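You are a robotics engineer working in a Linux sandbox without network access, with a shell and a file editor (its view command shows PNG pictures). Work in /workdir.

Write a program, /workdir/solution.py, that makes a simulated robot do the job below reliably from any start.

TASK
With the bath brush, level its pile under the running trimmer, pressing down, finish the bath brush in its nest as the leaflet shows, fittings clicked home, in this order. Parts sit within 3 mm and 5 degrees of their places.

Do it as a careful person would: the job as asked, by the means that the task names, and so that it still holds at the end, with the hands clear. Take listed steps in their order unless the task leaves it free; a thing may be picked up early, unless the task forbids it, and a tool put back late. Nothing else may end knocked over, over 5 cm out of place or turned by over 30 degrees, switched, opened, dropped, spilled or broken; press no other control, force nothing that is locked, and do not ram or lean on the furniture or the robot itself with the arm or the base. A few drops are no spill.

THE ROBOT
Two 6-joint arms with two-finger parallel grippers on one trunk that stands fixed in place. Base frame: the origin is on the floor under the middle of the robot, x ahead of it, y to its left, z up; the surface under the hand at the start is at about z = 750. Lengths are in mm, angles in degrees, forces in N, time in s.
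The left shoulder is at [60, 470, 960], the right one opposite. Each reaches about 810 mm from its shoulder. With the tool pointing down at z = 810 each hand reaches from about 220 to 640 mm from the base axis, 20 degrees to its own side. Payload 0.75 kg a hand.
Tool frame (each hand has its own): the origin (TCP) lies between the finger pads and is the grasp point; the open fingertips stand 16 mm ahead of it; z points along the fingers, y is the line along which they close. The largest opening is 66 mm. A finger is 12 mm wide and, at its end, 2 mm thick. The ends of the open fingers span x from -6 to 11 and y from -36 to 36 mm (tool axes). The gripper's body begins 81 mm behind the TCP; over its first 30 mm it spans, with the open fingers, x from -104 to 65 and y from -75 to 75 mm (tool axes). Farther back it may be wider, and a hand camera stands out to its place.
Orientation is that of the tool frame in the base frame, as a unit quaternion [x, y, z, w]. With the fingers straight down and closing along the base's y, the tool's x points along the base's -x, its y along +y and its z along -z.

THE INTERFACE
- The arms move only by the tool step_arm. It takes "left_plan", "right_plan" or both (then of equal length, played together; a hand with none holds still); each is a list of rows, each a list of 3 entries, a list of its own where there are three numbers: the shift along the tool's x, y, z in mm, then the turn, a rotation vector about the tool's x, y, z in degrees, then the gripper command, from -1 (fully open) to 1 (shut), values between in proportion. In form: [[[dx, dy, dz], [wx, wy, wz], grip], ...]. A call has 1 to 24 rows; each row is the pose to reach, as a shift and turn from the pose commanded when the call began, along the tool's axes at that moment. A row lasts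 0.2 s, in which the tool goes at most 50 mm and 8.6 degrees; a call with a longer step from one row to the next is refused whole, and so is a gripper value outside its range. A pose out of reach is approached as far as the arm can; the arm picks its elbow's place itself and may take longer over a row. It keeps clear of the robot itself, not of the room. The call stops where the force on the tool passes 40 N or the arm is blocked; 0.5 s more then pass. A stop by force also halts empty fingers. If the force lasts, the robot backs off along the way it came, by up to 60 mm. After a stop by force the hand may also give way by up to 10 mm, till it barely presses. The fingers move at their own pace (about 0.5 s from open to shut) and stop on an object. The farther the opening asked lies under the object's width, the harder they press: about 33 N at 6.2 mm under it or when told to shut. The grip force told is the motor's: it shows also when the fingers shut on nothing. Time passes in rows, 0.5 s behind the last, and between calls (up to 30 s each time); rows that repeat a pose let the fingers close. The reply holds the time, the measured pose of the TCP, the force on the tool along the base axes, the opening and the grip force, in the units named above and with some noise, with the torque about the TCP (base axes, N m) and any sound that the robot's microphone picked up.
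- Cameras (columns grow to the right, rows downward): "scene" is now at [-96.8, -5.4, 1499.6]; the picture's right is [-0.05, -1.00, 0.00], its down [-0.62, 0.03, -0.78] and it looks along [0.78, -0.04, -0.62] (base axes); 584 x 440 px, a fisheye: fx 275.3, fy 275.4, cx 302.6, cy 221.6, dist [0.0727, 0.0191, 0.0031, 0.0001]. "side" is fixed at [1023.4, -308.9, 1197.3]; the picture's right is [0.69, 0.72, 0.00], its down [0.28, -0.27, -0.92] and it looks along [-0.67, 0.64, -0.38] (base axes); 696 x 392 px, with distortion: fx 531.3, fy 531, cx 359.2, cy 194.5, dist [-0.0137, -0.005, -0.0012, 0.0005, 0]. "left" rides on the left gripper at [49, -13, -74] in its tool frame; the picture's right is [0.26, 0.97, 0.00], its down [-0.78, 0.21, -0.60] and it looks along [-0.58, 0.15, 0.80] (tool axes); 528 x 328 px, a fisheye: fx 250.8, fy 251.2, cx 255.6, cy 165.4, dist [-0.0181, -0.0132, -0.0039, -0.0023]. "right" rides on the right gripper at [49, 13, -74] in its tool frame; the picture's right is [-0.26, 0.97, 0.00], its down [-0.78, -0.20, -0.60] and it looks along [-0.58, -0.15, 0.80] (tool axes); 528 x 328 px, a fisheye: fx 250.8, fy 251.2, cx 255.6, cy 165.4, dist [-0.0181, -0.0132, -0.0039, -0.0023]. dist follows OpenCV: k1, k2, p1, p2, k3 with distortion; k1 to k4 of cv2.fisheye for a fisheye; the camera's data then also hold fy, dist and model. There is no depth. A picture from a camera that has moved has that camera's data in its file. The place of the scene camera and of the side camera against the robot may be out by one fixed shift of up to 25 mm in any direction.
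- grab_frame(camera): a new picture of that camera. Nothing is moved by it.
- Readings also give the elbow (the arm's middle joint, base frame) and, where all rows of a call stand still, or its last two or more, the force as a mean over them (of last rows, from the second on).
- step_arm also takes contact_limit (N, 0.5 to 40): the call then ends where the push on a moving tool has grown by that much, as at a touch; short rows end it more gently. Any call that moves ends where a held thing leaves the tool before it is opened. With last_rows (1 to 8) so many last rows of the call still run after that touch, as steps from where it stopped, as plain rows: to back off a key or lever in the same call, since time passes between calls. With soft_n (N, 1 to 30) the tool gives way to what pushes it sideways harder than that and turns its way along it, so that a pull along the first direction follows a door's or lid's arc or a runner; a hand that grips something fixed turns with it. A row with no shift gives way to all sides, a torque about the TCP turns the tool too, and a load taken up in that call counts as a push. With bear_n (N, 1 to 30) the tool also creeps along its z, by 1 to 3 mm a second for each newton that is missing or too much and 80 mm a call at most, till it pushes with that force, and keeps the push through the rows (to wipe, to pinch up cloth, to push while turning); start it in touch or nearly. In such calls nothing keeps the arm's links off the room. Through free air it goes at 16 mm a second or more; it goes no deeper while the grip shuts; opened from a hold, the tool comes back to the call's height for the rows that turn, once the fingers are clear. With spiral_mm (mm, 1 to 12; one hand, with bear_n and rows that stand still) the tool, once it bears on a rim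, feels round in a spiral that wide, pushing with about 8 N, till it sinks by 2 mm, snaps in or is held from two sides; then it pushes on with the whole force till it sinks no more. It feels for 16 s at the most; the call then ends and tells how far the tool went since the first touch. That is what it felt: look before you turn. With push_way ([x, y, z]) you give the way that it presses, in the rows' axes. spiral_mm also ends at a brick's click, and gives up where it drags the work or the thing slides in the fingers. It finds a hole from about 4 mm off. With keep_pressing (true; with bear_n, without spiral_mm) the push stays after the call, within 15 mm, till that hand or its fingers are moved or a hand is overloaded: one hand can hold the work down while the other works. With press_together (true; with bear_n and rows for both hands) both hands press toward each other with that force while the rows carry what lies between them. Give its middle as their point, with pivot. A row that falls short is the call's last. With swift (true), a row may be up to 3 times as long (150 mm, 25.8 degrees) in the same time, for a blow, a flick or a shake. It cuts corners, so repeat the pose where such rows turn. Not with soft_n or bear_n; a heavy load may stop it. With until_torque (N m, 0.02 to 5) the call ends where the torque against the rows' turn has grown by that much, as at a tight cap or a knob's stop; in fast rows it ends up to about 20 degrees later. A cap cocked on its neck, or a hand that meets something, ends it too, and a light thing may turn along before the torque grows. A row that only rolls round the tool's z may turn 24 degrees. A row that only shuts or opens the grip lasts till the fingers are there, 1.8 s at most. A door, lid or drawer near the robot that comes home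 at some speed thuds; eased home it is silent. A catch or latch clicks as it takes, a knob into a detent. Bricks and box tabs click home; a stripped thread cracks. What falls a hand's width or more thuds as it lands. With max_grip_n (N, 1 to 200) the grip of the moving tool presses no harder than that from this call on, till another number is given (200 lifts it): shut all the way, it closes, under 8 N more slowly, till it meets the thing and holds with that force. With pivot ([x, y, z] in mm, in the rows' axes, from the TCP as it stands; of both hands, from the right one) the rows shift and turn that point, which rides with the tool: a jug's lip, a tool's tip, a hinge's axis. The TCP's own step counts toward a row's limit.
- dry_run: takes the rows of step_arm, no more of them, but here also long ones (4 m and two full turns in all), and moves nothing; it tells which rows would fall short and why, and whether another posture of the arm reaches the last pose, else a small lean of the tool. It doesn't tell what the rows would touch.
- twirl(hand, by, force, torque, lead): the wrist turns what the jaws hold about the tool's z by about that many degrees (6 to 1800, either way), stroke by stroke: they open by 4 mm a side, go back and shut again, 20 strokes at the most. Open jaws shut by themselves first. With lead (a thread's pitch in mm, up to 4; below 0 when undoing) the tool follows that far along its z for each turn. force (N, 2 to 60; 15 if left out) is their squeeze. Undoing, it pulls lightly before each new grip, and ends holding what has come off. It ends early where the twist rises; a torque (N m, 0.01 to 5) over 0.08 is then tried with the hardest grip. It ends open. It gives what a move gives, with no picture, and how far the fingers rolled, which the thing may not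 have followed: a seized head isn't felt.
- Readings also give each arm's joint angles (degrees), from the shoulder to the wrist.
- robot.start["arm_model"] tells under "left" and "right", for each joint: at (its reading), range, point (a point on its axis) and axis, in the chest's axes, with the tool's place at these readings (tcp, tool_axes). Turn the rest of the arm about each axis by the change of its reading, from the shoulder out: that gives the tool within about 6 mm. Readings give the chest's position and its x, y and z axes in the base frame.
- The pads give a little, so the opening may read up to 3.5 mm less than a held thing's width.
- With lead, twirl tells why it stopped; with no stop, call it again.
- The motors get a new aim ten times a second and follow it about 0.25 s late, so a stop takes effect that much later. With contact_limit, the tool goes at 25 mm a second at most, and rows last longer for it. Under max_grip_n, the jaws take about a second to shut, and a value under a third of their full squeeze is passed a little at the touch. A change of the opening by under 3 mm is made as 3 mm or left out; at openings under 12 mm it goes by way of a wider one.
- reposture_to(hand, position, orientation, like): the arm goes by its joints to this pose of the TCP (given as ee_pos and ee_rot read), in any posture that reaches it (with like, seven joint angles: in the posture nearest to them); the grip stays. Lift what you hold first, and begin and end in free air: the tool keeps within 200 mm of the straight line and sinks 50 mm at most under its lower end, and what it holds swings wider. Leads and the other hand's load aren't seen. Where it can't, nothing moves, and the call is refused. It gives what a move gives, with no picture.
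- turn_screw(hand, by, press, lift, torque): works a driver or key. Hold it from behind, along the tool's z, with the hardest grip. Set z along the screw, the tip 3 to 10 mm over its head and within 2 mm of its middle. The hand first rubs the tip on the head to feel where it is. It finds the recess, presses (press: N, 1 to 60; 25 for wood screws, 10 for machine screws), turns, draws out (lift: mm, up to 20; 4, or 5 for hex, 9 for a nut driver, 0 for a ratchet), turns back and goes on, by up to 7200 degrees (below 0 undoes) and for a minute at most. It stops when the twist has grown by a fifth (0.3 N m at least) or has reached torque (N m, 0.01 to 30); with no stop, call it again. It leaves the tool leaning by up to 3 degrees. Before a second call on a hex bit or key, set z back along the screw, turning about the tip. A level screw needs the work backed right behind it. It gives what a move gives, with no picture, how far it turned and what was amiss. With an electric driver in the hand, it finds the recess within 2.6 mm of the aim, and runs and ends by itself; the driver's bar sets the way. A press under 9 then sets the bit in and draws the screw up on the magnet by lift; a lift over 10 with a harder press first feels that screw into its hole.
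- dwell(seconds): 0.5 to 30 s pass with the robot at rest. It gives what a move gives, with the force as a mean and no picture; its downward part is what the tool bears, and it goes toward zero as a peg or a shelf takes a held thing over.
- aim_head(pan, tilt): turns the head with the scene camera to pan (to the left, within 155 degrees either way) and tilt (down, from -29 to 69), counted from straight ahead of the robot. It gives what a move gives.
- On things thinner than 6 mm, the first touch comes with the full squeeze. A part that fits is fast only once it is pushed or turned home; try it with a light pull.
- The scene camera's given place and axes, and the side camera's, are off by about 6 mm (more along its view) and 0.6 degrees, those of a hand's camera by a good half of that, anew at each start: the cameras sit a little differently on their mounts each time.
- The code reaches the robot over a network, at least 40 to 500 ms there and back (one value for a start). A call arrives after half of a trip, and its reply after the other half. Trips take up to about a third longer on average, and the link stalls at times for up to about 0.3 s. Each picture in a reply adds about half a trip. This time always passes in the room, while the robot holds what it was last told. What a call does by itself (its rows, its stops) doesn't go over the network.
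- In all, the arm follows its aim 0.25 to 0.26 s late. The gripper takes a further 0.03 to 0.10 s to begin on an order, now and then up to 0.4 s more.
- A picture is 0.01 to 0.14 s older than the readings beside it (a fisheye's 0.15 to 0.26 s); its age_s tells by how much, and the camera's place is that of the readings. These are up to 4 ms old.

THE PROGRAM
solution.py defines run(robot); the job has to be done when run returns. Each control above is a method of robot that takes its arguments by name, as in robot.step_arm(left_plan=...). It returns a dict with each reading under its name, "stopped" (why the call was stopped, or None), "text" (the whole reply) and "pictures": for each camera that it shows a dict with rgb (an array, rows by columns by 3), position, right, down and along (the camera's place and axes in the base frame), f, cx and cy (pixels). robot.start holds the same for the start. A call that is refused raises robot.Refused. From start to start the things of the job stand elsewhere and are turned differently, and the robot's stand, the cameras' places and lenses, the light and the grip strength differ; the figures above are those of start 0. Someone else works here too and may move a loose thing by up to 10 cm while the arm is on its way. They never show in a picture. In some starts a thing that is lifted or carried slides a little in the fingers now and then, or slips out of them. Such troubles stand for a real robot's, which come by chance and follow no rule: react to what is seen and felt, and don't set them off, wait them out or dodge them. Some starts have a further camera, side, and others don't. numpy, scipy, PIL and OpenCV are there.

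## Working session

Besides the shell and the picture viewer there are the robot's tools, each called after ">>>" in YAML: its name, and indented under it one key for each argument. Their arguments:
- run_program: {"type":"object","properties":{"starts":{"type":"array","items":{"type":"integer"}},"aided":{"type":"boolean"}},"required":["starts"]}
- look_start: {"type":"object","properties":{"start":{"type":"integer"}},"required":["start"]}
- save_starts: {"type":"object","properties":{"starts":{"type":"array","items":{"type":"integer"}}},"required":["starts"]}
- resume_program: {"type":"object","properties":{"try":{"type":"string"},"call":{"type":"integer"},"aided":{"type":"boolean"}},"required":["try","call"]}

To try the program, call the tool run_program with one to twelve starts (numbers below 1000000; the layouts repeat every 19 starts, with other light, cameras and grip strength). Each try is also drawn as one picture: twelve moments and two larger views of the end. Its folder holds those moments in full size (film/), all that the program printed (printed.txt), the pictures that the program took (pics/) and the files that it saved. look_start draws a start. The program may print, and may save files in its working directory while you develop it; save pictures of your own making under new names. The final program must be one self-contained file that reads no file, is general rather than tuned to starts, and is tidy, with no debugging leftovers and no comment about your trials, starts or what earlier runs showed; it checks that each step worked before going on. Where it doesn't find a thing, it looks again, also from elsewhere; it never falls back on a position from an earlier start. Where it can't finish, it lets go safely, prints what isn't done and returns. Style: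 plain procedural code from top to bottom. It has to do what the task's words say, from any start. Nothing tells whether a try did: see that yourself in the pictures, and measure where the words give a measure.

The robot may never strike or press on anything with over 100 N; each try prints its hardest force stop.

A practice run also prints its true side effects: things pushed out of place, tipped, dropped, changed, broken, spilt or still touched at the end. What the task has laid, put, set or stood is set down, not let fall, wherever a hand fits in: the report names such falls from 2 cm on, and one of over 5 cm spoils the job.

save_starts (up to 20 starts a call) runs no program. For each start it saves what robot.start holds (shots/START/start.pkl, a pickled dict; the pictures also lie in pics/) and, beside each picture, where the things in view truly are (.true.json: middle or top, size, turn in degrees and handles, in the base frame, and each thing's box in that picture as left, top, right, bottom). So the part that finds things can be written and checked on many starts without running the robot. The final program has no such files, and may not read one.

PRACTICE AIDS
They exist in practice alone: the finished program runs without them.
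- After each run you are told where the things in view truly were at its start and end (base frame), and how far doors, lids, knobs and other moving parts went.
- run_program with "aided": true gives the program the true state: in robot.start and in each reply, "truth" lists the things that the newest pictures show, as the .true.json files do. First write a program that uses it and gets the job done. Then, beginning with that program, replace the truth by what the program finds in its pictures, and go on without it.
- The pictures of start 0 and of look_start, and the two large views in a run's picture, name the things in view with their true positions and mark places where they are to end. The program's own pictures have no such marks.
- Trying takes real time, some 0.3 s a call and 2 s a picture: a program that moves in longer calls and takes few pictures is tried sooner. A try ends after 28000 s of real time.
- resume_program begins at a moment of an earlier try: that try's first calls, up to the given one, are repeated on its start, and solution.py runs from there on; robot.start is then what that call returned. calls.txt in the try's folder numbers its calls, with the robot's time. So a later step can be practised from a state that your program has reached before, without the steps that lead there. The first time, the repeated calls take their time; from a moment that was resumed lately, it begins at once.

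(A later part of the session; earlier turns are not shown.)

```bash
cd /workdir && cat src/p5*.py
```

```text
# ---------------------------------------------------------------- taking and setting down

# Where a part is held, how far up the fingers, how wide it is there, by which step the hand
# may be turned round it, and by which turn it looks the same again.
GRASP = {'brush': ((78, 0, 10), 5, 34, 180, 360), 'grip': ((0, 0, 8), 3.5, 24, 180, 180),
         'rivet': ((0, 0, 25.3), 3, 11.5, 15, 15), 'pad': ((0, 0, 15.7), 3, 19.5, 15, 15),
         'eyelet': ((0, 0, 19.9), 3, 18, 15, 15), 'loop': ((0, 0, 25.5), 5, 4.5, 180, 180)}


def across(name):
    return GRASP[kind(name)][2]


def grasp_pose(point, bite, yaw, tilt):
    return flat(*point, yaw) @ turn('Y', 180 - tilt) @ up(bite)


def hindrance(h, T, opening, faces):
    """How far each of many poses is out of reach or cramped, and its joint angles."""
    q, balls = joints_for(h, T), hand_balls(h, opening)
    balls[:, 3] += np.clip(-0.15 * balls[:, 2] - 2, -2, 12)
    return 10 * shortfall(h, q, T) + 10 * np.maximum(-clearance(h, q, balls, faces), 0), q


def awkwardness(h, T, opening, faces):
    """How badly each of many poses suits fine work, and its joint angles."""
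    cost, q = hindrance(h, T, opening, faces)
    straight = np.maximum(60 - q[:, 2], 0) ** 2 + np.maximum(35 - q[:, 4], 0) ** 2
    return cost + 180 - lean(T) + straight / 15 + abs(q[:, 3]) / 3 + abs(q[:, 5]) / 30, q


def choose(name, goal):
    """The hand and the grasp that suit both taking and putting, and that grasp as seen from the goal."""
    point, bite, _, step, alike = GRASP[kind(name)]
    yaw, tilt = grid(range(0, 360, step), range(-40, 57, 8))
    G, faces, options = grasp_pose(point, bite, yaw, tilt), obstacles(name), []
    for h in HANDS:
        (a, qa), (b, qb) = (awkwardness(h, T @ G, across(name) + 16, faces) for T in (world(name), goal))
        cost = 0.6 * a[:, None] + b + 0.08 * abs(qa[:, None] - qb).max(2) + 0.04 * abs(qa - S['q'][h]).max(1)[:, None]
        # Only a tilted hand's camera sees a fitting's foot.
        cost += 3 * np.maximum((20 if name == 'pad' else 8) - tilt, 0) * (name in FITTINGS)
        cost[(tilt[:, None] != tilt) | ((yaw[:, None] - yaw) % alike != 0)] = np.inf
        i, j = np.unravel_index(cost.argmin(), cost.shape)
        options.append((cost[i, j], h, G[i], G[j]))
    cost, *best = min(options, key=lambda option: option[0])
    if cost > 400:
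        raise Trouble(f'the {name} is out of reach')
    return best


def viewpoint(h, target, headings, slopes, distances):
    """The easiest pose from which a hand's camera looks past its fingers at a point, and its cost."""
    way, slope, distance, roll = grid(headings, slopes, distances, range(0, 360, 15))
    T = frame(target) @ turn('ZYZ', way, 90 + slope, roll) @ up(-distance) @ turn('X', -15) @ inv(local(h + ' camera'))
    q, balls = joints_for(h, T), hand_balls(h, 66)
    cost = 10 * shortfall(h, q, T) + lacking(35 - clearance(h, q, balls, obstacles()), (50 - q[:, 2]) / 3)
    cost += abs(q[:, 3]) / 5 + abs(q[:, 5]) / 20 + distance / 5
    return cost.min(), T[cost.argmin()]


def look(h, *rough):
    return fit(picture(h), rough=rough)


def loosen(name, by):
    """Allow for a part having slid or, in the fingers, pivoted."""
    if holder(name) in HANDS:
        swing = min(by, 5) * (5 if GRASP[kind(name)][3] < 180 else 1.5)
        doubt(name, (0.7 * by, 0.15 * by, 0.5 * by, swing / 2, swing, 0.5 * by), axes=inv(local(name)) @ up(-3))
    else:
        doubt(name, by * np.array([0.7, 0.7, 0.05, 0.05, 0.05, 0.4]))


def spot(h, name, *rough):
    """Make sure that a part is where it is believed to be, or close by."""
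    before, views = belief(), []
    for wider in (0, 4, 13):
        restore(before)
        loosen(name, wider)
        doubt(h, min(wider, 4) * np.array([0.6, 0.6, 0.6, 0.1, 0.1, 0.1]))
        views.append((look(h, *((holder(name), name) if wider else rough))[name] - wider / 80, belief()))
        if views[-1][0] > (0.5 if name == 'brush' else 0.35):
            break
    share, best = max(views, key=lambda view: view[0])
    restore(best if share > 0.2 else before)
    if share <= 0.2:
        raise Lost(f'the {name} is not where it was')


def in_fingers(h, name):
    return -3.8 < width(h) - across(name) < 2


def watch(h, *rough, shaken=1.0):
    """Make sure that the hand still holds its part, and see how it lies in the fingers."""
    name = held(h)
    if not in_fingers(h, name):
        raise Lost(f'the {name} has left the fingers')
    loosen(name, shaken)
    spot(h, name, *rough, *[name] * (shaken >= 1))


def take(h, name, G, as_held=None, above=45):
    """Grasp a part at G. One that looks the same when turned counts as grasped at as_held."""
    for _ in range(3):
        S['grip'][h] = 1 - (across(name) + 22) / 33
        travel(h, up(above) @ world(name) @ G)
        spot(h, name, holder(name))
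        drive(h, line(h, up(4) @ world(name) @ G), 0.5, learn=0.15)
        spot(h, name)
        settle(h, world(name) @ G, 2 if name == 'brush' else 1.3)
        T = between(h, name) @ G
        jaws(h, 0)
        if in_fingers(h, name):
            T = flat(y=-T[1, 3]) @ T @ inv(G if as_held is None else as_held)
            S['taken from'][name] = holder(name), between(holder(name), h) @ T
            place(name, h, T, (0.3, 0.3, 0.3, 0.5, 0.5, 1))
            return watch(h)
        jaws(h, across(name) + 22)
        lift(h, 25)
        doubt(name, (2, 2, 2, 1, 1, 2))
    raise Lost(f'the {name} cannot be grasped')


def fetch(name, goal):
    """Take a part so that it can be put at a goal. Tells which hand has it."""
    if holder(name) not in HANDS:
        h, G, as_held = choose(name, goal)
        rest(HANDS[h == 'left'])
        take(h, name, G, as_held)
    return holder(name)


def over(h, parent, seat, by):
    """The pose of the hand that brings its part so far over a seat."""
    return up(by) @ world(parent) @ seat @ inv(local(held(h)))


def offset(name, parent, seat):
    return gap(inv(seat) @ between(parent, name))


def carry(h, parent, seat, by):
    lift(h, 22)
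    watch(h)
    travel(h, over(h, parent, seat, by), 0.6)
    watch(h, 'trimmer' if parent == 'trimmer' else 'board')


def aim(h, parent, seat, by, within):
    """Bring the held part by eye to that height over its seat."""
    for _ in range(2):
        drive(h, line(h, over(h, parent, seat, by)), 0.3, learn=0.15)
        watch(h, shaken=0.5)
        if norm(offset(held(h), parent, up(by) @ seat) * (1, 1, 0.4, 0.2, 0.2, 0.3)) < within:
            break


def let_go(h, parent, level=None):
    """Open the fingers and lift them off. A part on a level face lies flat on it."""
    name = held(h)
    T = between(parent, name)
    if level is None:
        place(name, parent, T, (1, 1, 1, 1.5, 1.5, 1.5))
    else:
        place(name, parent, flat(*T[:2, 3], level, heading(T[:, 0])), (1.5, 1.5, 0.2, 0.2, 0.2, 1))
    jaws(h, across(name) + 16)
    lift(h, 25)
    spot(h, name, name)


def set_down(h, parent, seat, force):
    """Lay the brush down with the hand tilted as when it took it, even where it has drooped in the fingers."""
    G = frame(between('brush', h)[:3, 3], inv(S['nodes']['brush']['T'])[:3, :3])
    drive(h, line(h, world(parent) @ seat @ G), 0.1, (0, 0, -force))
    watch(h, shaken=3)


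# ---------------------------------------------------------------- levelling the pile

# Tracks of the brush's head on the trimmer's table, where the drum lies along x = 0: from the edge
# up to the drum, from there half way under it, and right through. They sweep the offcuts aside and
# pass the guide post behind the drum. The later ones ask less reach of the arm.
TRACKS = [([(-159, -37), (-96, -36), (-76, -20)], [(-60, -14), (-25, -6), (13, -4)], [(-50, -11), (5, -10), (43, -22)]),
          ([(-113, 50), (-107, 40), (-108, -2), (-76, -9)], [(-25, -4), (13, 6)], [(5, 4), (20, 17), (31, 35), (42, 46)]),
          ([(-125, 28), (-100, 15), (-76, 5)], [(-25, 8), (12, 17)], [(5, 8), (22, 28), (40, 55)])]
HALF_WAY, THROUGH = 5, 35  # from these x on, the middle of the pile and all of it have been under the drum
SQUARELY, ANYHOW = [21], [17, 20, 23, 26, 40]  # slants to the feed; the drum snatches at an uncut pile fed askew
LEVELLED = 41  # a levelled pile stands lower than this
DIP = 3  # the hand tips forward by this much to keep the head down
TABLE_SIDES = solid(None, TABLE + (0, 0, 500), TABLE - (0, 0, 500))['planes']


def outward(parent, x, y, skew=0):
    """Poses of the brush on the board or the trimmer's table, with its handle to the left shoulder."""
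    back = between(parent, 'left shoulder')[:, 3]
    return flat(x, y, 0, heading((back[0] - x, back[1] - y)) + skew)


def stations(start, points, slant, step):
    """Poses of the brush about a step apart along a track, at that slant or less."""
    points = np.vstack([start[:2, 3], points])
    done = np.r_[0, np.cumsum(norm(np.diff(points, axis=0), axis=1))]
    at = np.linspace(0, done[-1], int(done[-1] / step) + 2)
    x, y = (np.interp(at, done, values) for values in points.T)
    yaw = np.maximum(heading(outward('trimmer', x, y)[..., 0].T), 180 - slant)
    return flat(x, y, 0, yaw + (heading(start[:, 0]) % 360 - yaw) * np.maximum(1 - at / 30, 0))


def backing(T):
    """How far a pose (trimmer's axes) lies inside the edge of its table."""
    return -(TABLE_SIDES @ T[:, 3]).max()


def turning_place(G):
    """The cost of the best place on the board for the left hand to hold the brush at G, and that place."""
    x, y, skew = grid(np.arange(-180, 181, 10.0), np.arange(-72, 73, 9.0), range(-30, 31, 10))
    seats = outward('board', x, y, skew)
    body = np.array([[0, 0, 4, 42]] + [[along, 0, 4, 18] for along in range(50, 190, 15)])
    room = room_round(world('board') @ seats, body, obstacles('brush', BOARD_Z + 4))
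    overhang = (abs(seats @ (90, 0, 0, 1))[:, :2] - (229, 109)).max(1)
    cost = lacking(22 - room, overhang + 10) + abs(y) / 20
    for above in (0, 45):
        cramped, q = hindrance('left', up(above) @ world('board') @ seats @ G, 56, obstacles('brush'))
        cost += cramped + lacking(q[:, 2] - 135, 70 - q[:, 2], 3 * (abs(q[:, 3]) - 62)) / 20 + abs(q[:, 3]) / 10
    return cost.min(), seats[cost.argmin()]


def carrying_grasp(seat):
    """A grasp from behind that is within reach at a seat on the trimmer's table, and its turning place."""
    options = []
    # The flatter the hand, the nearer its camera comes to the end of the handle.
    for tilt, least in ((30, 112), (38, 112), (46, 112), (53, 116), (60, 130)):
        grasps = grasp_pose((np.arange(least, 141, 2), 0, 6.5), 0, 180, tilt)
        elbow = joints_for('left', up(20) @ world('trimmer') @ seat @ grasps)[:, 2]
        effort = 2 * grasps[:, 0, 3] + 2 * lacking(46 - elbow) + tilt / 2
        cost, turned = turning_place(grasps[effort.argmin()])
        options.append((cost + effort.min(), grasps[effort.argmin()], turned))
    return min(options, key=lambda option: option[0])[1:]


def sliding_grasp(start, points, slants):
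    """The cost of the best grasp and slant for a track, and these two.

    The hand has to pass the trimmer's column, and its camera, which hangs low, the table.
    """
    balls, options = hand_balls('left', across('brush')), []
    low, tall = obstacles('brush', TRIMMER_Z - 80), obstacles('brush', TRIMMER_Z + 12)
    for slant, along, tilt in zip(*grid(slants, (160, 175, 190), range(46, 89, 3))):
        G = grasp_pose((along, 0, 11), 0, 180, tilt)
        T = world('trimmer') @ stations(start, points, slant, 10) @ G
        T[1:] = T[1:] @ turn('Y', DIP + 1)
        q = joints_for('left', T)
        hand = hand_at('left', q)
        cost = 20 * shortfall('left', q, T) + lacking(
            11 - room_round(hand, balls, tall), 11 - clearance('left', q, balls[:1], tall),
            (14 - room_round(hand, balls[-1:], low)) / 1.2, 1.3 * (5 - room_round(hand, balls, low)),
            (50 - q[:, 2]) / 5, (36 - q[:, 2]) / 2, (abs(q[:, 3]) - 35) / 4)
        options.append((cost.max() + cost.mean() + (along + np.ptp(q[:, 3])) / 3 + tilt / 4, G, slant))
    return min(options, key=lambda option: option[0])


def tracks():
    """The set of tracks that suits the arm, the earlier the better."""
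    if 'tracks' not in S:
        costs = [sliding_grasp(outward('trimmer', *entry[-1]), last, ANYHOW)[0] for entry, _, last in TRACKS]
        S['tracks'] = TRACKS[np.argmin(np.add(costs, (0, 110, 170)))]
    return S['tracks']


def slide(a, b, G, force, speed=0.15):
    """Slide the brush from a to b, bearing down as hard as will not tip it over the edge. False if it sticks."""
    down = min(force, 70 / max(5 - min(backing(a @ G), backing(b @ G)), 1))
    way, before = (world('trimmer') @ (b - a) @ G)[:2, 3], width('left')
    # The push bends the hand up, which would lift the brush's head.
    q = joints_for('left', world('trimmer') @ b @ G @ turn('Y', 0.25 * down))
    push = np.r_[0.18 * (down + 1.5) * way / (norm(way) + 1), -down]
    free = drive('left', q, speed, push, learn=0.3 * np.eye(6)[0])
    anchor('left')
    # The brush stays flat and pivots in the fingers.
    node = S['nodes']['brush']
    node['T'] = turn('Y', -world('brush')[2, 0] / RAD) @ node['T']
    behind = (world('left') - hand_at('left', q))[:3, 3] @ world('brush')[:3, 0]
    return free and behind < 6 and abs(width('left') - before) < 0.8


def shove(points):
    """Move the brush along a track on the trimmer's table."""
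    _, G, slant = sliding_grasp(local('brush'), points, ANYHOW[-1:])
    track = stations(local('brush'), points, slant, 20)
    take('left', 'brush', G, above=25)
    for a, b in zip(track, track[1:]):
        slide(a, b, G, 0.5)
    watch('left')
    let_go('left', 'trimmer', 0)


def stroke(points, slants):
    """Pass the head under the drum and back, pressing down. Tells how far it got."""
    _, G, slant = sliding_grasp(local('brush'), points, slants)
    track, k = stations(local('brush'), points, slant, 8), 0
    take('left', 'brush', G, above=25)
    look('right', 'left')
    while k < len(track) - 1 and slide(track[k], track[k + 1], G @ turn('Y', DIP), 5, 0.06):
        k += 1
    look('right', 'left')
    deepest = between('trimmer', 'left')
    back = track[[*range(k, 0, -3), 0]]
    for a, b in zip(back, back[1:]):
        slide(a, b, G @ turn('Y', DIP), 5)
    watch('left', shaken=3)
    reached = (deepest @ local('brush'))[0, 3]
    let_go('left', 'trimmer', 0)
    return reached


def pile_top():
    """How high the rear of the pile stands: seen from the side, it is brown before the green machine."""
    pic = picture('right')
    fit(pic, rough=['left'])
    head = local('brush')[:3, 3]
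    facing = between('right camera', 'trimmer') @ flat(*head, heading(between('trimmer', 'right camera')[:3, 3] - head))
    aside, z = np.meshgrid(np.arange(-50, -19.0), np.arange(54, 25, -1.0))
    uv = project(pic, put(facing, np.dstack([0 * z, aside, z])))
    r, g, _ = cv2.split(cv2.blur(cv2.remap(pic['smooth'], np.float32(uv), None, cv2.INTER_LINEAR), (5, 1)))
    brown = (r - g) / (r + g + 30)
    return np.percentile(z[2 + (brown[4:] - brown[:-4]).argmax(0), 0], 92)


def to_trimmer(seat):
    """Turn the brush on the board, take it from behind and lay it on the trimmer's table."""
    G, turned = carrying_grasp(seat)
    h = fetch('brush', world('board') @ turned)
    carry(h, 'board', turned, 14)
    set_down(h, 'board', turned, 2)
    let_go(h, 'board', 0)
    rest('right')
    take('left', 'brush', G)
    carry('left', 'trimmer', seat @ flat(165), 20)
    for back, by in ((100, 8), (55, 3), (0, 2)):
        aim('left', 'trimmer', seat @ flat(back), by, 3)
    set_down('left', 'trimmer', seat, 0.5)
    let_go('left', 'trimmer', 0)


def level_pile():
    entry, half_way, right_through = tracks()
    if holder('brush') != 'trimmer':
        to_trimmer(outward('trimmer', *entry[0]))
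    S['grip']['right'] = -1.0
    pile = put(world('trimmer'), (*entry[-1], 40))
    for slope in (14, 1):
        travel('right', viewpoint('right', pile, range(50, 91, 10), [slope], range(220, 461, 30))[1])
        look('right', 'trimmer', 'left')
    if local('brush')[0, 3] < -95:
        shove(entry[1:])
    for _ in range(3):
        if S['reached'] < HALF_WAY:
            S['reached'] = stroke(half_way, SQUARELY)
    for less in (0, 2, 4, 6):
        S['reached'] = max(S['reached'], stroke(right_through, ANYHOW))
        if pile_top() < LEVELLED + less / 2 and S['reached'] > THROUGH - less:
            return
    raise Trouble('the pile is not level')


def from_trimmer():
    rest('right')
    if local('brush')[0, 3] > -95:
        shove(tracks()[0][-2::-1])
    G, turned = carrying_grasp(local('brush'))
    take('left', 'brush', G, above=25)
    carry('left', 'board', turned, 25)
    aim('left', 'board', turned, 14, 4)
    set_down('left', 'board', turned, 2)
    let_go('left', 'board', 0)


# ---------------------------------------------------------------- finishing the brush

# For each part: what takes it, where its foot is when it is home, and how deep that is.
SEATS = {'brush': ('board', NEST, 7), 'grip': ('brush', flat(GRIP_X, 0, HANDLE_TOP), 2.5),
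         **{f'rivet {k + 2}': ('grip', flat(k * RIVET_PITCH, 0, -11.8), 22.8) for k in (-1, 0, 1)},
         'pad': ('brush', flat(PAD_X, 0, 6.3), 11.7), 'eyelet': ('brush', flat(EYELET_X, 0, 0.7), 17.3),
         'loop': ('brush', flat(EYELET_X, 0, 9.1), 14)}

# Where a part does not go in, the aim is shifted by these steps in turn.
SHIFTS = [(0, 0)] * 4 + [(0, 1), (0, -1), (1, 0), (-1, 0), (0, -1.6), (0, 1.6), (-1.6, 0), (1.6, 0)]
SWAY = np.array([(1, 0, 0), (-1, 0, 0), (0, 1, 0), (0, -1, 0)]).repeat(4, 0) * np.tile((0.5, 1, 1, 0), 4)[:, None]

# Rocking a fitting in: how far its foot is set back and above the hole, its cant, the push aside and down.
ROCKING = np.vstack([np.linspace((1.2, 5, 20, 0, 0), (1.2, 0.3, 20, 0, 0), 4),
                     np.linspace((1.2, 0, 20, 0, 1), (0, 0, 20, 1.5, 2), 3), [(0, 0, 20, 1.5, 2)] * 2,
                     np.linspace((0, 0, 18, 1.5, 2.5), (0, -1.5, 0, 1.5, 2.5), 10),
                     np.linspace((0, -2, 0, 0.8, 3), (0, -3, 0, 0, 3), 3)])


def unseated(name):
    """How a part is shifted and turned from its seat."""
    return offset(name, *SEATS[name][:2])


def in_hole(name):
    return norm(unseated(name)[:2]) < 4 and unseated(name)[2] < 8


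def in_nest(within):
    middle = put(inv(NEST) @ between('board', 'brush'), (77, 0, 0)) - (77, 0, 0)
    return holder('brush') == 'board' and norm(middle) < within and abs(unseated('brush')[5]) < 3


def sideways(h, way, force):
    """A level push in that direction, kept so small that the hand could not run far with it."""
    push, q = put(turn('Z', way), (force, 0, 0)), S['q'][h]
    run_off = norm((hand_at(h, q + give(h, q, push)) - hand_at(h, q))[:3, 3])
    return push * min(1, 5 * force / (run_off + 1e-6))


def lay_in_nest():
    if holder('brush') == 'trimmer':
        from_trimmer()
    for within in (2, 2, 2.5):
        if in_nest(within):
            return
        near = in_nest(3.5)
        h = fetch('brush', world('board') @ NEST)
        if not near:
            carry(h, 'board', NEST, 18)
            aim(h, 'board', NEST, 10, 1.5)
        set_down(h, 'board', NEST, 1)
        let_go(h, 'board', 0)
    if not in_nest(3):
        raise Trouble('the brush does not lie in its nest')


def lay_grip():
    """Lower the grip on to its bed and sway it till it drops in."""
    parent, seat, depth = SEATS['grip']
    h = fetch('grip', world(parent) @ seat)
    carry(h, parent, seat, 16)
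    for shift in SHIFTS:
        aimed = seat @ flat(*shift)
        aim(h, parent, aimed, depth + 4, 1.3)
        drive(h, line(h, over(h, parent, aimed, depth + 1.5), over(h, parent, aimed, -1)), 0.06)
        rows = through(h, over(h, parent, aimed @ frame(1.5 * SWAY), -1))
        follow(h, rows, [sideways(h, heading(way), norm(way)) for way in SWAY @ world(parent)[:3, :3].T])
        loosen('brush', 2)
        watch(h, 'brush')
        if (abs(unseated('grip')) < (2, 2, 1.5, 4, 1.5, 2)).all():
            return let_go(h, parent)
        lift(h, 14)
        watch(h, shaken=0.5)
    raise Trouble('the grip does not sink into its bed')


def drop_in(h, parent, seat, depth):
    """Bring the foot of the held fitting straight into its hole."""
    aim(h, parent, seat, depth + 5, 1.5)
    drive(h, line(h, over(h, parent, seat, depth + 2), over(h, parent, seat, depth - 4)), 0.07)


def rock_in(h, parent, seat, depth, tried):
    """Catch the hole with the lower edge of the canted fitting's foot, and rock it upright."""
    def canted(way, back, z, cant):
        mouth = flat(*put(world(parent) @ seat, (0, 0, depth)), way)
        return mouth @ flat(-back, 0, z) @ turn('Y', cant) @ inv(mouth) @ over(h, parent, seat, depth)

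    ways = heading(over(h, parent, seat, 0)[:, 0]) + np.array([90, -90, 0, 180])
    k = np.argmin(awkwardness(h, canted(ways, 0, 3, 20), width(h), obstacles())[0] + (0, 0, 25, 25) + 30 * tried)
    tried[k] += 1
    drive(h, line(h, canted(ways[k], 1.2, 7, 20)), 0.3, learn=0.15)
    watch(h, shaken=0.5)
    back, z, cant, aside, down = ROCKING.T
    pushes = np.outer(aside, sideways(h, ways[k], 1)) - np.outer(down, (0, 0, 1))
    follow(h, through(h, canted(ways[k], back, z, cant)), pushes)


def sink(h):
    """Lower the held fitting in its hole as far as it goes easily, twisting it where it sticks."""
    name, stuck = held(h), 0
    parent, seat, _ = SEATS[name]
    while unseated(name)[2] > 4 and stuck < 3:
        high = unseated(name)[2]
        low, twist = max(high - 7, 2), (10, 0, -10, 0) * 2 if stuck else (0, 0, 0)
        poses = over(h, parent, seat @ turn('Z', twist), np.linspace(high, low, len(twist) + 1)[1:])
        follow(h, through(h, poses), np.zeros((len(twist), 3)))
        if unseated(name)[2] > (high + low) / 2:
            stuck += 1
            watch(h)


def stand_in(h):
    """Stand the held fitting in its hole."""
    name, tried = held(h), np.zeros(4)
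    parent, seat, depth = SEATS[name]
    carry(h, parent, seat, depth + 14)
    for attempt, shift in enumerate(SHIFTS):
        if name == 'eyelet' or attempt % 2 != (name == 'loop'):
            rock_in(h, parent, seat @ flat(*shift), depth, tried)
        else:
            drop_in(h, parent, seat @ flat(*shift), depth)
        jostled()
        watch(h)
        if norm(unseated(name)[:2]) < (5 if unseated(name)[2] < depth - 2 else 0.7):
            sink(h)
        if in_hole(name):
            return
        lift(h, depth + 14 - unseated(name)[2])
        watch(h)
    raise Trouble(f'the {name} does not go into its hole')


def jostled():
    loosen('brush', 1)
    doubt('grip', (0.4, 0.4, 0.3, 0.5, 0.2, 0.4))


def click_home(h):
    """Press harder and harder till the click is heard; sway the push, in case it is not straight."""
    q, down = S['q'][h], np.array([0, 0, -1])
    for pushes in (np.outer((4, 8, 12), down), np.outer((16, 20), down), 14 * down + 2 * SWAY, 20 * down + 3 * SWAY,
                   np.outer((24, 28, 31), down)):
        if S['clicked'] or not follow(h, [q] * len(pushes), pushes):
            break


def push_home(h, name):
    """Press on a fitting that stands in its hole, with the lower corner of the shut fingers."""
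    parent, seat, _ = SEATS[name]
    tilt = np.arange(-40, 41, 4)
    top = max(unseated(name)[2] - 2, 1) + BULK[kind(name)][0]['v'][:, 2].max()
    poses = (seat @ grasp_pose((0, 0, top), 0, heading(-between(parent, h)[:, 0]), tilt)
             @ flat(-np.clip(tilt / 3, -4, 4)))
    T = poses[awkwardness(h, world(parent) @ poses, 0, obstacles(name))[0].argmin()]
    S['grip'][h] = 1.0
    drive(h, line(h, up(18) @ world(parent) @ T, up(7) @ world(parent) @ T), 0.2, learn=0.15)
    look(h)
    drive(h, line(h, up(3) @ world(parent) @ T, up(-1) @ world(parent) @ T), 0.07)
    click_home(h)
    lift(h, 25)
    jaws(h, 40)
    jostled()
    doubt(name, (0.5, 0.5, 2, 1, 1, 0))
    spot(h, name)


def fit_part(name):
    parent, seat, _ = SEATS[name]
    if not S['clicked']:
        h = fetch(name, world(parent) @ seat)
        stand_in(h)
        if name == 'loop':
            click_home(h)
        watch(h)
        let_go(h, parent)
        for _ in range(4):
            if name != 'loop' and not S['clicked']:
                push_home(h, name)
    if not (S['clicked'] and in_hole(name)):
        raise Trouble(f'the {name} has not clicked home')
```

```bash
cd /workdir && cat src/p6*.py; cat ed.py
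```

```text
# ---------------------------------------------------------------- after a mishap

# How high the foot of a fallen fitting lies, and how steeply its stem rises.
FALLEN = {'rivet': (2.7, 7.4), 'pad': (9.7, 0), 'eyelet': (5.2, 12)}


def put_back(h):
    """Lay a held part down where it was taken from, and open the fingers."""
    name = held(h)
    parent, seat = S['taken from'][name]
    if in_fingers(h, name) and offset(name, parent, seat)[2] > 5 and not (S['clicked'] and in_hole(name)):
        lift(h, 25)
        travel(h, over(h, parent, seat, 25), 0.6)
        drive(h, line(h, over(h, parent, seat, 1)), 0.1)
    if name != 'brush' and in_hole(name):
        parent = SEATS[name][0]
    place(name, parent, between(parent, name), (2, 2, 1, 1, 1, 2))
    jaws(h, across(name) + 16)


def withdraw():
    for h in HANDS:
        if held(h):
            put_back(h)
        if abs(S['q'][h] - REST).max() > 5:
            lift(h, 25)
            rest(h)


def floor(point):
    """What a part dropped at a point would lie on, and the pose of that spot in its axes."""
    T = inv(world('trimmer')) @ frame(point)
    if T[2, 3] > -20 and backing(T) > 0:
        return 'trimmer', flat(*T[:2, 3])
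    x, y, _ = put(inv(world('board')), point)
    on_board, on_tray = abs(x) < 229 and abs(y) < 109, 75 < x < 215 and -5 < y < 90
    return 'board', flat(x, y, 8 * on_tray if on_board else BENCH_Z - BOARD_Z)


def view(name, point):
    """A picture of a place, by the hand that gets there best, with all but the named part laid on it."""
    options = {h: viewpoint(h, point, range(0, 360, 30), (35, 50, 65), (200, 280)) for h in HANDS}
    h = min(HANDS, key=lambda h: options[h][0])
    rest(HANDS[h == 'left'])
    S['grip'][h] = -1.0
    travel(h, options[h][1])
    pic = picture(h)
    fit(pic, [other for other in S['shown'] if not rides_on(other, name)], [floor(point)[0]])
    return pic


def lies_at(name, parent, T):
    T = world(parent) @ T
    pic = view(name, put(T, GRASP[kind(name)][0]))
    return seek(pic, name, [T] * 2, (5, 5, 1.5, 1, 1, 3), 0.6, parent) > 0.45


def find(name):
    """Look for a part where it has been, and then all round there, upright or fallen over."""
    last = world(name)[:3, 3]
    if any(lies_at(name, *at) for at in ((holder(name), local(name)), S['taken from'][name], SEATS[name][:2])):
        return
    ways = [flat(-GRASP[kind(name)][0][0])] * (kind(name) != 'rivet')
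    if kind(name) in FALLEN:
        height, slope = FALLEN[kind(name)]
        ways.append(up(height) @ turn('X', 90 - slope))
    for point in np.vstack([last, put(world('board'), ring(90, 0, n=2)), last + ring(130, 0, n=5)]):
        parent, middle = floor(point)
        guesses = [world(parent) @ middle @ turn('Z', yaw) @ way for yaw in range(0, 360, 30) for way in ways]
        pic = view(name, (world(parent) @ middle)[:3, 3])
        if seek(pic, name, guesses, (45, 45, 0.1, 0.1, 0.1, 12), 0.75, parent, 2000) > 0.45:
            step = floor(world(name)[:3, 3])[1][2, 3] - middle[2, 3]
            if lies_at(name, parent, up(step) @ local(name)):
                return
    raise Trouble(f'the {name} is nowhere to be seen')


def attempt(name, step, *given):
    """Do a step. After a mishap, free the hands, find the step's part again and start over."""
    S['clicked'] = False
    for tries_left in (3, 2, 1, 0):
        try:
            return step(*given)
        except (Trouble, S['robot'].Refused) as trouble:
            if not tries_left:
                raise
            print(f'Trying again: {trouble}')
            if name == 'brush' or holder(name) not in HANDS or not in_fingers(holder(name), name):
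                withdraw()
                find(name)


def run(robot):
    steps = [('level the pile', 'brush', level_pile), ('lay the brush in its nest', 'brush', lay_in_nest),
             ('lay the grip in its bed', 'grip', lay_grip)]
    steps += [(f'click the {name} home', name, fit_part, name) for name in FITTINGS]
    steps += [('leave the brush straight in its nest', 'brush', lay_in_nest)]
    try:
        wake(robot)
        survey()
        while steps:
            attempt(*steps[0][1:])
            steps.pop(0)
    except (Trouble, robot.Refused) as trouble:
        print(f'Stopped: {trouble}. Not done:', '; '.join(step[0] for step in steps))
    try:
        withdraw()
    except (Trouble, robot.Refused) as trouble:
        print(f'The hands are not clear: {trouble}')
def sub(f,a,b,n=1):
    f=f if '.' in f else __import__('glob').glob(f'/workdir/src/{f}*.py')[0]
    s=open(f).read(); assert s.count(a)>=1,(f,a); open(f,'w').write(s.replace(a,b) if n==0 else s.replace(a,b,n))
def span(f,a,b,new):
    """replace from a up to (not including) b"""
    f=f if '.' in f else __import__('glob').glob(f'/workdir/src/{f}*.py')[0]
    s=open(f).read(); i=s.index(a); j=s.index(b,i+1) if b else len(s); open(f,'w').write(s[:i]+new+s[j:])
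```

```bash
cd /workdir && cat src/p2*.py
```

```text
# ---------------------------------------------------------------- edges in a picture

# A thing stands out from what lies behind it in one of these mixes of red, green and blue.
TONES = {'any': [(0, 0, 0)], 'line': [(0, 0, 0)], 'dark': [(-.5, -.5, -.5)], 'light': [(.3, .5, .7)],
         'blue': [(-1, 0, 1)], 'wood': [(1, 0, -1)], 'brown': [(0, -1, -.6)], 'red': [(1, -1, 0)],
         'green': [(-1.5, 1.5, 0)], 'grey': [(-1, 0, 1.3)], 'brass': [(.6, .3, -1.7), (.5, .1, 0)],
         'steel': [(1.6, 0, -.8), (.3, .5, .7)]}


def bend(pic, t):
    k, t2 = pic['dist'], np.minimum(t * t, 1.8)
    return 1 + t2 * (k[0] + t2 * (k[1] + t2 * (k[2] + t2 * k[3])))


def project(pic, X):
    """Pixels of points given in the axes of a fisheye camera."""
    r = np.hypot(X[..., 0], X[..., 1]) + 1e-9
    t = np.minimum(np.arctan2(r, X[..., 2]), 1.35)
    d = t * bend(pic, t) / r
    return np.stack([pic['f'] * X[..., 0] * d + pic['cx'], pic['fy'] * X[..., 1] * d + pic['cy']], -1)


def on_level(pic, uv, z):
    """Where the rays of pixels meet the level z."""
    x, y = (uv[..., 0] - pic['cx']) / pic['f'], (uv[..., 1] - pic['cy']) / pic['fy']
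    t = d = np.hypot(x, y) + 1e-9
    for _ in range(10):
        t = d / bend(pic, t)
    T = world(pic['camera'])
    ray = np.stack([x / d * np.sin(t), y / d * np.sin(t), np.cos(t)], -1) @ T[:3, :3].T
    return T[:3, 3] + ray * (z - T[2, 3]) / np.minimum(ray[..., 2:], -1e-3)


def hidden(part, eye, P):
    normals = part['planes'][:, :3]
    a, b = normals @ eye + part['planes'][:, 3] + 0.15, (P - eye) @ normals.T
    t = -a / np.where(b == 0, 1e-9, b)
    return np.where(b < 0, t, 0).max(1) < np.where(b >= 0, t, 1).min(1, initial=1)


def contour(pic, part, T):
    """Points a few pixels apart on the contour of a part, with their pixels and outward normals."""
    v, e, eye = put(T, part['v']), part['e'], inv(T)[:, 3]
    if 'faces' in part:
        front = part['faces'] @ eye > 0
        e = e[front[:, 0] != front[:, 1]]
    t = np.linspace(0, 1, 17)[:, None]
    fine = v[e[:, 0], None] * (1 - t) + v[e[:, 1], None] * t
    fine /= norm(fine, axis=2, keepdims=True)
    arc = np.r_[0, np.cumsum(norm(np.diff(fine, axis=1), axis=2))] * pic['f']
    t, i = np.modf(np.interp(np.arange(1, arc[-1], np.clip(arc[-1] / 50, 2, 4)), arc, np.arange(len(arc)) / 16))
    a, b = v[e[i.astype(int)].T]
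    X = a + (b - a) * t[:, None]
    uv = project(pic, X)
    n = (project(pic, X + (b - a) * 1e-3) - uv)[:, ::-1] * (1, -1)
    inward = project(pic, X + (v.mean(0) - X) * 1e-3) - uv
    n *= np.where((inward * n).sum(1) > 0, -1, 1)[:, None] / (norm(n, axis=1)[:, None] + 1e-12)
    return X, uv, n


def outline(pic, names):
    """The points of the named things' contours that should show in the picture."""
    back = inv(world(pic['camera']))
    poses = {name: back @ world(name) for name in S['shown']}
    rows = []
    for name in names:
        for part in LOOKS[kind(name)]:
            if part['tone']:
                X, uv, n = contour(pic, part, poses[name])
                rows.append((X, uv, n) + tuple(np.full(len(X), a) for a in (name, part['tone'], len(rows))))
    o = dict(zip(('X', 'uv', 'n', 'name', 'tone', 'part'), map(np.concatenate, zip(*rows))))
    size = np.array(pic['rgb'].shape[1::-1])
    ok = (o['X'][:, 2] > 0.58 * norm(o['X'], axis=1)) & ((o['uv'] > 4) & (o['uv'] < size - 5)).all(1)
    for name, T in poses.items():
        T = inv(T)
        P = put(T, o['X'])
        for part in LOOKS[kind(name)]:
            if 'planes' in part:
                ok[ok] = ~hidden(part, T[:3, 3], P[ok])
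    return {key: value[ok] for key, value in o.items()}


def edges(pic, o, reach):
    """For each point of an outline: how far out the best edge lies (pixels), and how clear it is."""
    s = np.arange(-reach - 2, reach + 2.01, 0.5)
    profile = 0
    for k in (-1.5, 0, 1.5):
        m = np.float32((o['uv'] + o['n'][:, ::-1] * (k, -k))[:, None] + s[:, None] * o['n'][:, None])
        profile = profile + cv2.remap(pic['smooth'], m, None, cv2.INTER_LINEAR, borderMode=cv2.BORDER_REPLICATE) / 3
    fall, s = profile[:, 2:-6] - profile[:, 6:-2], s[5:-5]
    sig = (np.array([(TONES[tone] * 2)[:2] for tone in o['tone']]) @ fall.transpose(0, 2, 1)).max(1)
    plain, line = o['tone'] == 'any', o['tone'] == 'line'
    sig[plain] = norm(fall[plain], axis=2)
    light = profile[line].sum(2)
    sig[line] = np.minimum(light[:, :-8], light[:, 8:]) - light[:, 4:-4]
    sig /= profile.mean((1, 2))[:, None] + 30
    a, b, c = sig[:, :-2], sig[:, 1:-1], sig[:, 2:]
    merit = np.sqrt(np.maximum(b, 0)) * ((b >= a) & (b > c)) * np.exp(-0.5 * (s / reach) ** 2)
    best = np.arange(len(merit)), merit.argmax(1)
    a, b, c = a[best], b[best], c[best]
    off = s[best[1]] + 0.25 * np.clip((a - c) / np.minimum(a - 2 * b + c, -1e-9), -1, 1)
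    return off, np.clip((b - 0.04) / 0.10, 0, 1) * (merit[best] > 0)


def nearness(pic, tone):
    """Half-size maps for 12 directions: how near an edge of that tone lies."""
    if tone not in pic:
        img = cv2.GaussianBlur(pic['smooth'], (0, 0), 0.7)
        level = cv2.blur(img.mean(2), (9, 9)) + 30
        g = img @ np.float32([(1 / 3,) * 3] if tone in ('any', 'line') else TONES[tone]).T
        gx, gy, xx, xy, yy = (np.atleast_3d(cv2.Sobel(g, -1, *order)) / level[..., None]
                              for order in ((1, 0), (0, 1), (2, 0), (1, 1), (0, 2)))
        maps = []
        for u, v, _ in ring(1, 0, n=12).tolist():
            m = -gx * u - gy * v
            if tone == 'line':
                m = 2 * (xx * u * u + 2 * xy * u * v + yy * v * v) - abs(m)
            else:
                m = (abs(m) if tone == 'any' else m) - abs(gx * v - gy * u)
            m = cv2.dilate(np.clip((m.max(2) - 0.08) / 0.2, 0, 1), np.ones((5, 5)))[::2, ::2]
            m = cv2.GaussianBlur(m, (0, 0), 1.3) - 0.6 * cv2.blur(m, (17, 17))
            maps.append(np.pad(m[1:-1, 1:-1], 1))
        pic[tone] = np.array(maps)
    return pic[tone]


def search(pic, o, T, spread, n=1000):
    """The motion (in the axes T, drawn with that covariance) that lays an outline best on the edges."""
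    rng = S['rng']
    some = rng.permutation(len(o['X']))[:150]
    tones, tone = np.unique(o['tone'][some], return_inverse=True)
    maps = np.array([nearness(pic, t) for t in tones])
    way = np.round(heading(o['n'][some].T) / 30).astype(int) % 12
    P, root = put(inv(T), o['X'][some]), np.linalg.cholesky(spread)
    draws = np.vstack([np.zeros(6), rng.normal(size=(2 * n, 6))])
    for k in range(6):
        d = draws @ root.T
        R = T[:3, :3] @ Rot.from_rotvec(d[:, 3:] * RAD).as_matrix()
        X = np.float32(P @ R.transpose(0, 2, 1) + put(T, d[:, :3])[:, None])
        uv = np.clip(project(pic, X) / 2 + 0.5, 0, np.array(maps.shape[:1:-1]) - 1).astype(int)
        merit = maps[tone, way, uv[..., 1], uv[..., 0]].mean(1) - 0.003 * (draws ** 2).sum(1)
        best = draws[np.argsort(-merit)[:40]]
        draws = np.vstack([best, rng.choice(best, n) + rng.normal(size=(n, 6)) * 0.5 * 0.62 ** k])
    return root @ best[0]


# ---------------------------------------------------------------- what is where

def place(name, parent, T, sd=(0,) * 6):
    """Enter a pose in the filter, or start it afresh: T in its parent's axes, unsure by sd in its own."""
    if name in S['nodes']:
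        at = S['nodes'][name]['at']
    else:
        at = slice(len(S['x']), len(S['x']) + 6)
        S['x'], S['cov'] = np.pad(S['x'], (0, 6)), np.pad(S['cov'], (0, 6))
    S['nodes'][name] = dict(parent=parent, T=T, at=at)
    S['x'][at] = S['cov'][at] = S['cov'][:, at] = 0
    doubt(name, sd)
    if kind(name) in LOOKS and name not in S['shown']:
        S['shown'].append(name)


def doubt(name, sd, keep=1.0, axes=np.eye(4)):
    """Make a pose less sure by sd, which counts in the given axes (seen from its own)."""
    at, root = S['nodes'][name]['at'], adjoint(axes) * sd
    S['x'][at] *= keep
    S['cov'][at] *= keep
    S['cov'][:, at] *= keep
    S['cov'][at, at] += root @ root.T


def belief():
    return {key: S[key].copy() for key in ('nodes', 'x', 'cov', 'shown')}


def restore(kept):
    S.update({key: value.copy() for key, value in kept.items()})


def local(name):
    node = S['nodes'][name]
    x = S['x'][node['at']]
    if name.endswith('joints'):
        return arm(kind(name), S['q'][kind(name)] + x)
    return node['T'] @ nudge(x)


def holder(name):
    return S['nodes'][name]['parent']


def world(name):
    return np.eye(4) if name == 'room' else world(holder(name)) @ local(name)


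def between(a, b):
    return inv(world(a)) @ world(b)


def rides_on(name, other):
    return name == other or name != 'room' and rides_on(holder(name), other)


def riders(name):
    return [other for other in S['shown'] if rides_on(other, name)]


def twists(name):
    """How the pose moves, in the room's axes, with each entry of the filter's state."""
    if name == 'room':
        return np.zeros((6, len(S['x'])))
    node = S['nodes'][name]
    J, A = twists(node['parent']), adjoint(world(name))
    if name.endswith('joints'):
        A = A @ jacobian(kind(name), S['q'][kind(name)] + S['x'][node['at']])
    J[:, node['at']] = A
    return J


def align(pic, name, n=1000):
    """Lay a thing, with all that rides on it, roughly on the picture."""
    o = outline(pic, riders(name))
    if len(o['X']) >= 8:
        J = adjoint(inv(world(name))) @ (twists(name) - twists(pic['camera']))
        spread = J @ S['cov'] @ J.T + 1e-6 * np.eye(6)
        d = search(pic, o, between(pic['camera'], name), spread, n)
        S['x'] += S['cov'] @ J.T @ np.linalg.solve(spread, d)


def fit(pic, names=None, rough=(), n=1000, loosen=(0,) * 6, reach=6):
    """Update the filter from a picture. Tells for each thing what share of its outline was found."""
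    names, prior, cov = names or S['shown'], S['x'].copy(), S['cov']
    for name in rough:
        align(pic, name, n)
        doubt(name, loosen)
    for reach in [r for r in (8, 6, 4, 3, 2, 2) if rough or r <= reach]:
        o = outline(pic, names)
        if len(o['X']) < 8:
            S['x'] = prior
            return dict.fromkeys(names, 0.0)
        off, clear = edges(pic, o, reach)
        g = np.stack([((project(pic, o['X'] + e / 100) - o['uv']) * o['n']).sum(1) * 100 for e in np.eye(3)], 1)
        G = np.c_[g, np.cross(o['X'], g) * RAD] @ adjoint(inv(world(pic['camera'])))
        weight = clear / (1 + (off / (0.3 * reach)) ** 2) / max(1, reach / 3) ** 2
        weight /= 1 + np.bincount(o['part'])[o['part']] / 25
        A, b, eye = np.zeros_like(cov), 0, twists(pic['camera'])
        for name in np.unique(o['name']):
            m, J = o['name'] == name, twists(name) - eye
            # Blur and glare shift all edges of a part alike.
            alike = (o['part'][m] == o['part'][m, None]) * weight[m]
            GW = G[m].T * weight[m] @ (np.eye(m.sum()) - alike / (alike.sum(1, keepdims=True) + 3))
            A += J.T @ GW @ G[m] @ J
            b = b + J.T @ GW @ off[m]
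        after = np.linalg.solve(np.eye(len(cov)) + cov @ A, cov)
        S['x'] = prior + after @ (b + A @ (S['x'] - prior))
    S['cov'] = (after + after.T) / 2
    found = clear * (abs(off) < 1.3)
    return {name: found[o['name'] == name].sum() / max(8, (o['name'] == name).sum()) for name in names}


def camera_pose(pic):
    axes = np.array([pic['right'], pic['down'], pic['along']], float).T
    return frame(pic['position'], Rot.from_matrix(axes).as_matrix())


def picture(camera):
    reply = S['robot'].grab_frame(camera=camera)
    listen(reply)
    pic = dict(reply['pictures'][camera], camera=camera + ' camera')
    pic['dist'] = [float(k) for k in pic['dist']]
    pic['smooth'] = cv2.GaussianBlur(np.float32(pic['rgb']), (0, 0), 0.7)
    if camera in HANDS:
        note_pose(camera, camera_pose(pic) @ inv(frame(TIPS) @ S['nodes'][pic['camera']]['T']), S['q'][camera])
    else:
        S['nodes'][pic['camera']]['T'] = camera_pose(pic)
    return pic


def patches(pic, colour, z):
    """The largest near patches of a colour, as poses on the level z with x along their length."""
    img = pic['smooth']
    bright = img[img.sum(2) > np.percentile(img.sum(2), 75)]
    r, g, b = (img / np.median(bright, axis=0)).transpose(2, 0, 1)
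    mask = {'blue': (b > 1.35 * r + 0.03) & (b > 1.15 * g), 'green': (g > 1.3 * r + 0.02) & (g > 0.95 * b)}[colour]
    _, label, stats, _ = cv2.connectedComponentsWithStats(
        cv2.morphologyEx(np.uint8(mask), cv2.MORPH_OPEN, np.ones((3, 3))))
    poses = []
    for k in 1 + np.argsort(-stats[1:, cv2.CC_STAT_AREA])[:4]:
        P = on_level(pic, np.argwhere(label == k)[:, ::-1], z)
        middle, (length, width), yaw = cv2.minAreaRect(np.float32(P[:, :2]))
        if norm(middle) < 1300:
            poses.append(flat(*middle, z, yaw + 90 * (width > length)))
    return poses


def seek(pic, name, guesses, sd, enough, parent='room', n=1000):
    """Try a thing at several poses and keep the one that fits best. Tells how well."""
    before, best, best_share = belief(), None, -1
    for T in guesses:
        own_sd = (np.reshape(sd, (2, 3)) @ T[:3, :3] ** 2).ravel()
        place(name, parent, inv(world(parent)) @ T, own_sd)
        share = np.mean(list(fit(pic, riders(name), [name], n, 5 * own_sd).values()))
        if share > best_share:
            best, best_share = belief(), share
        restore(before)
        if share > enough:
            break
    restore(best or before)
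    return best_share
```

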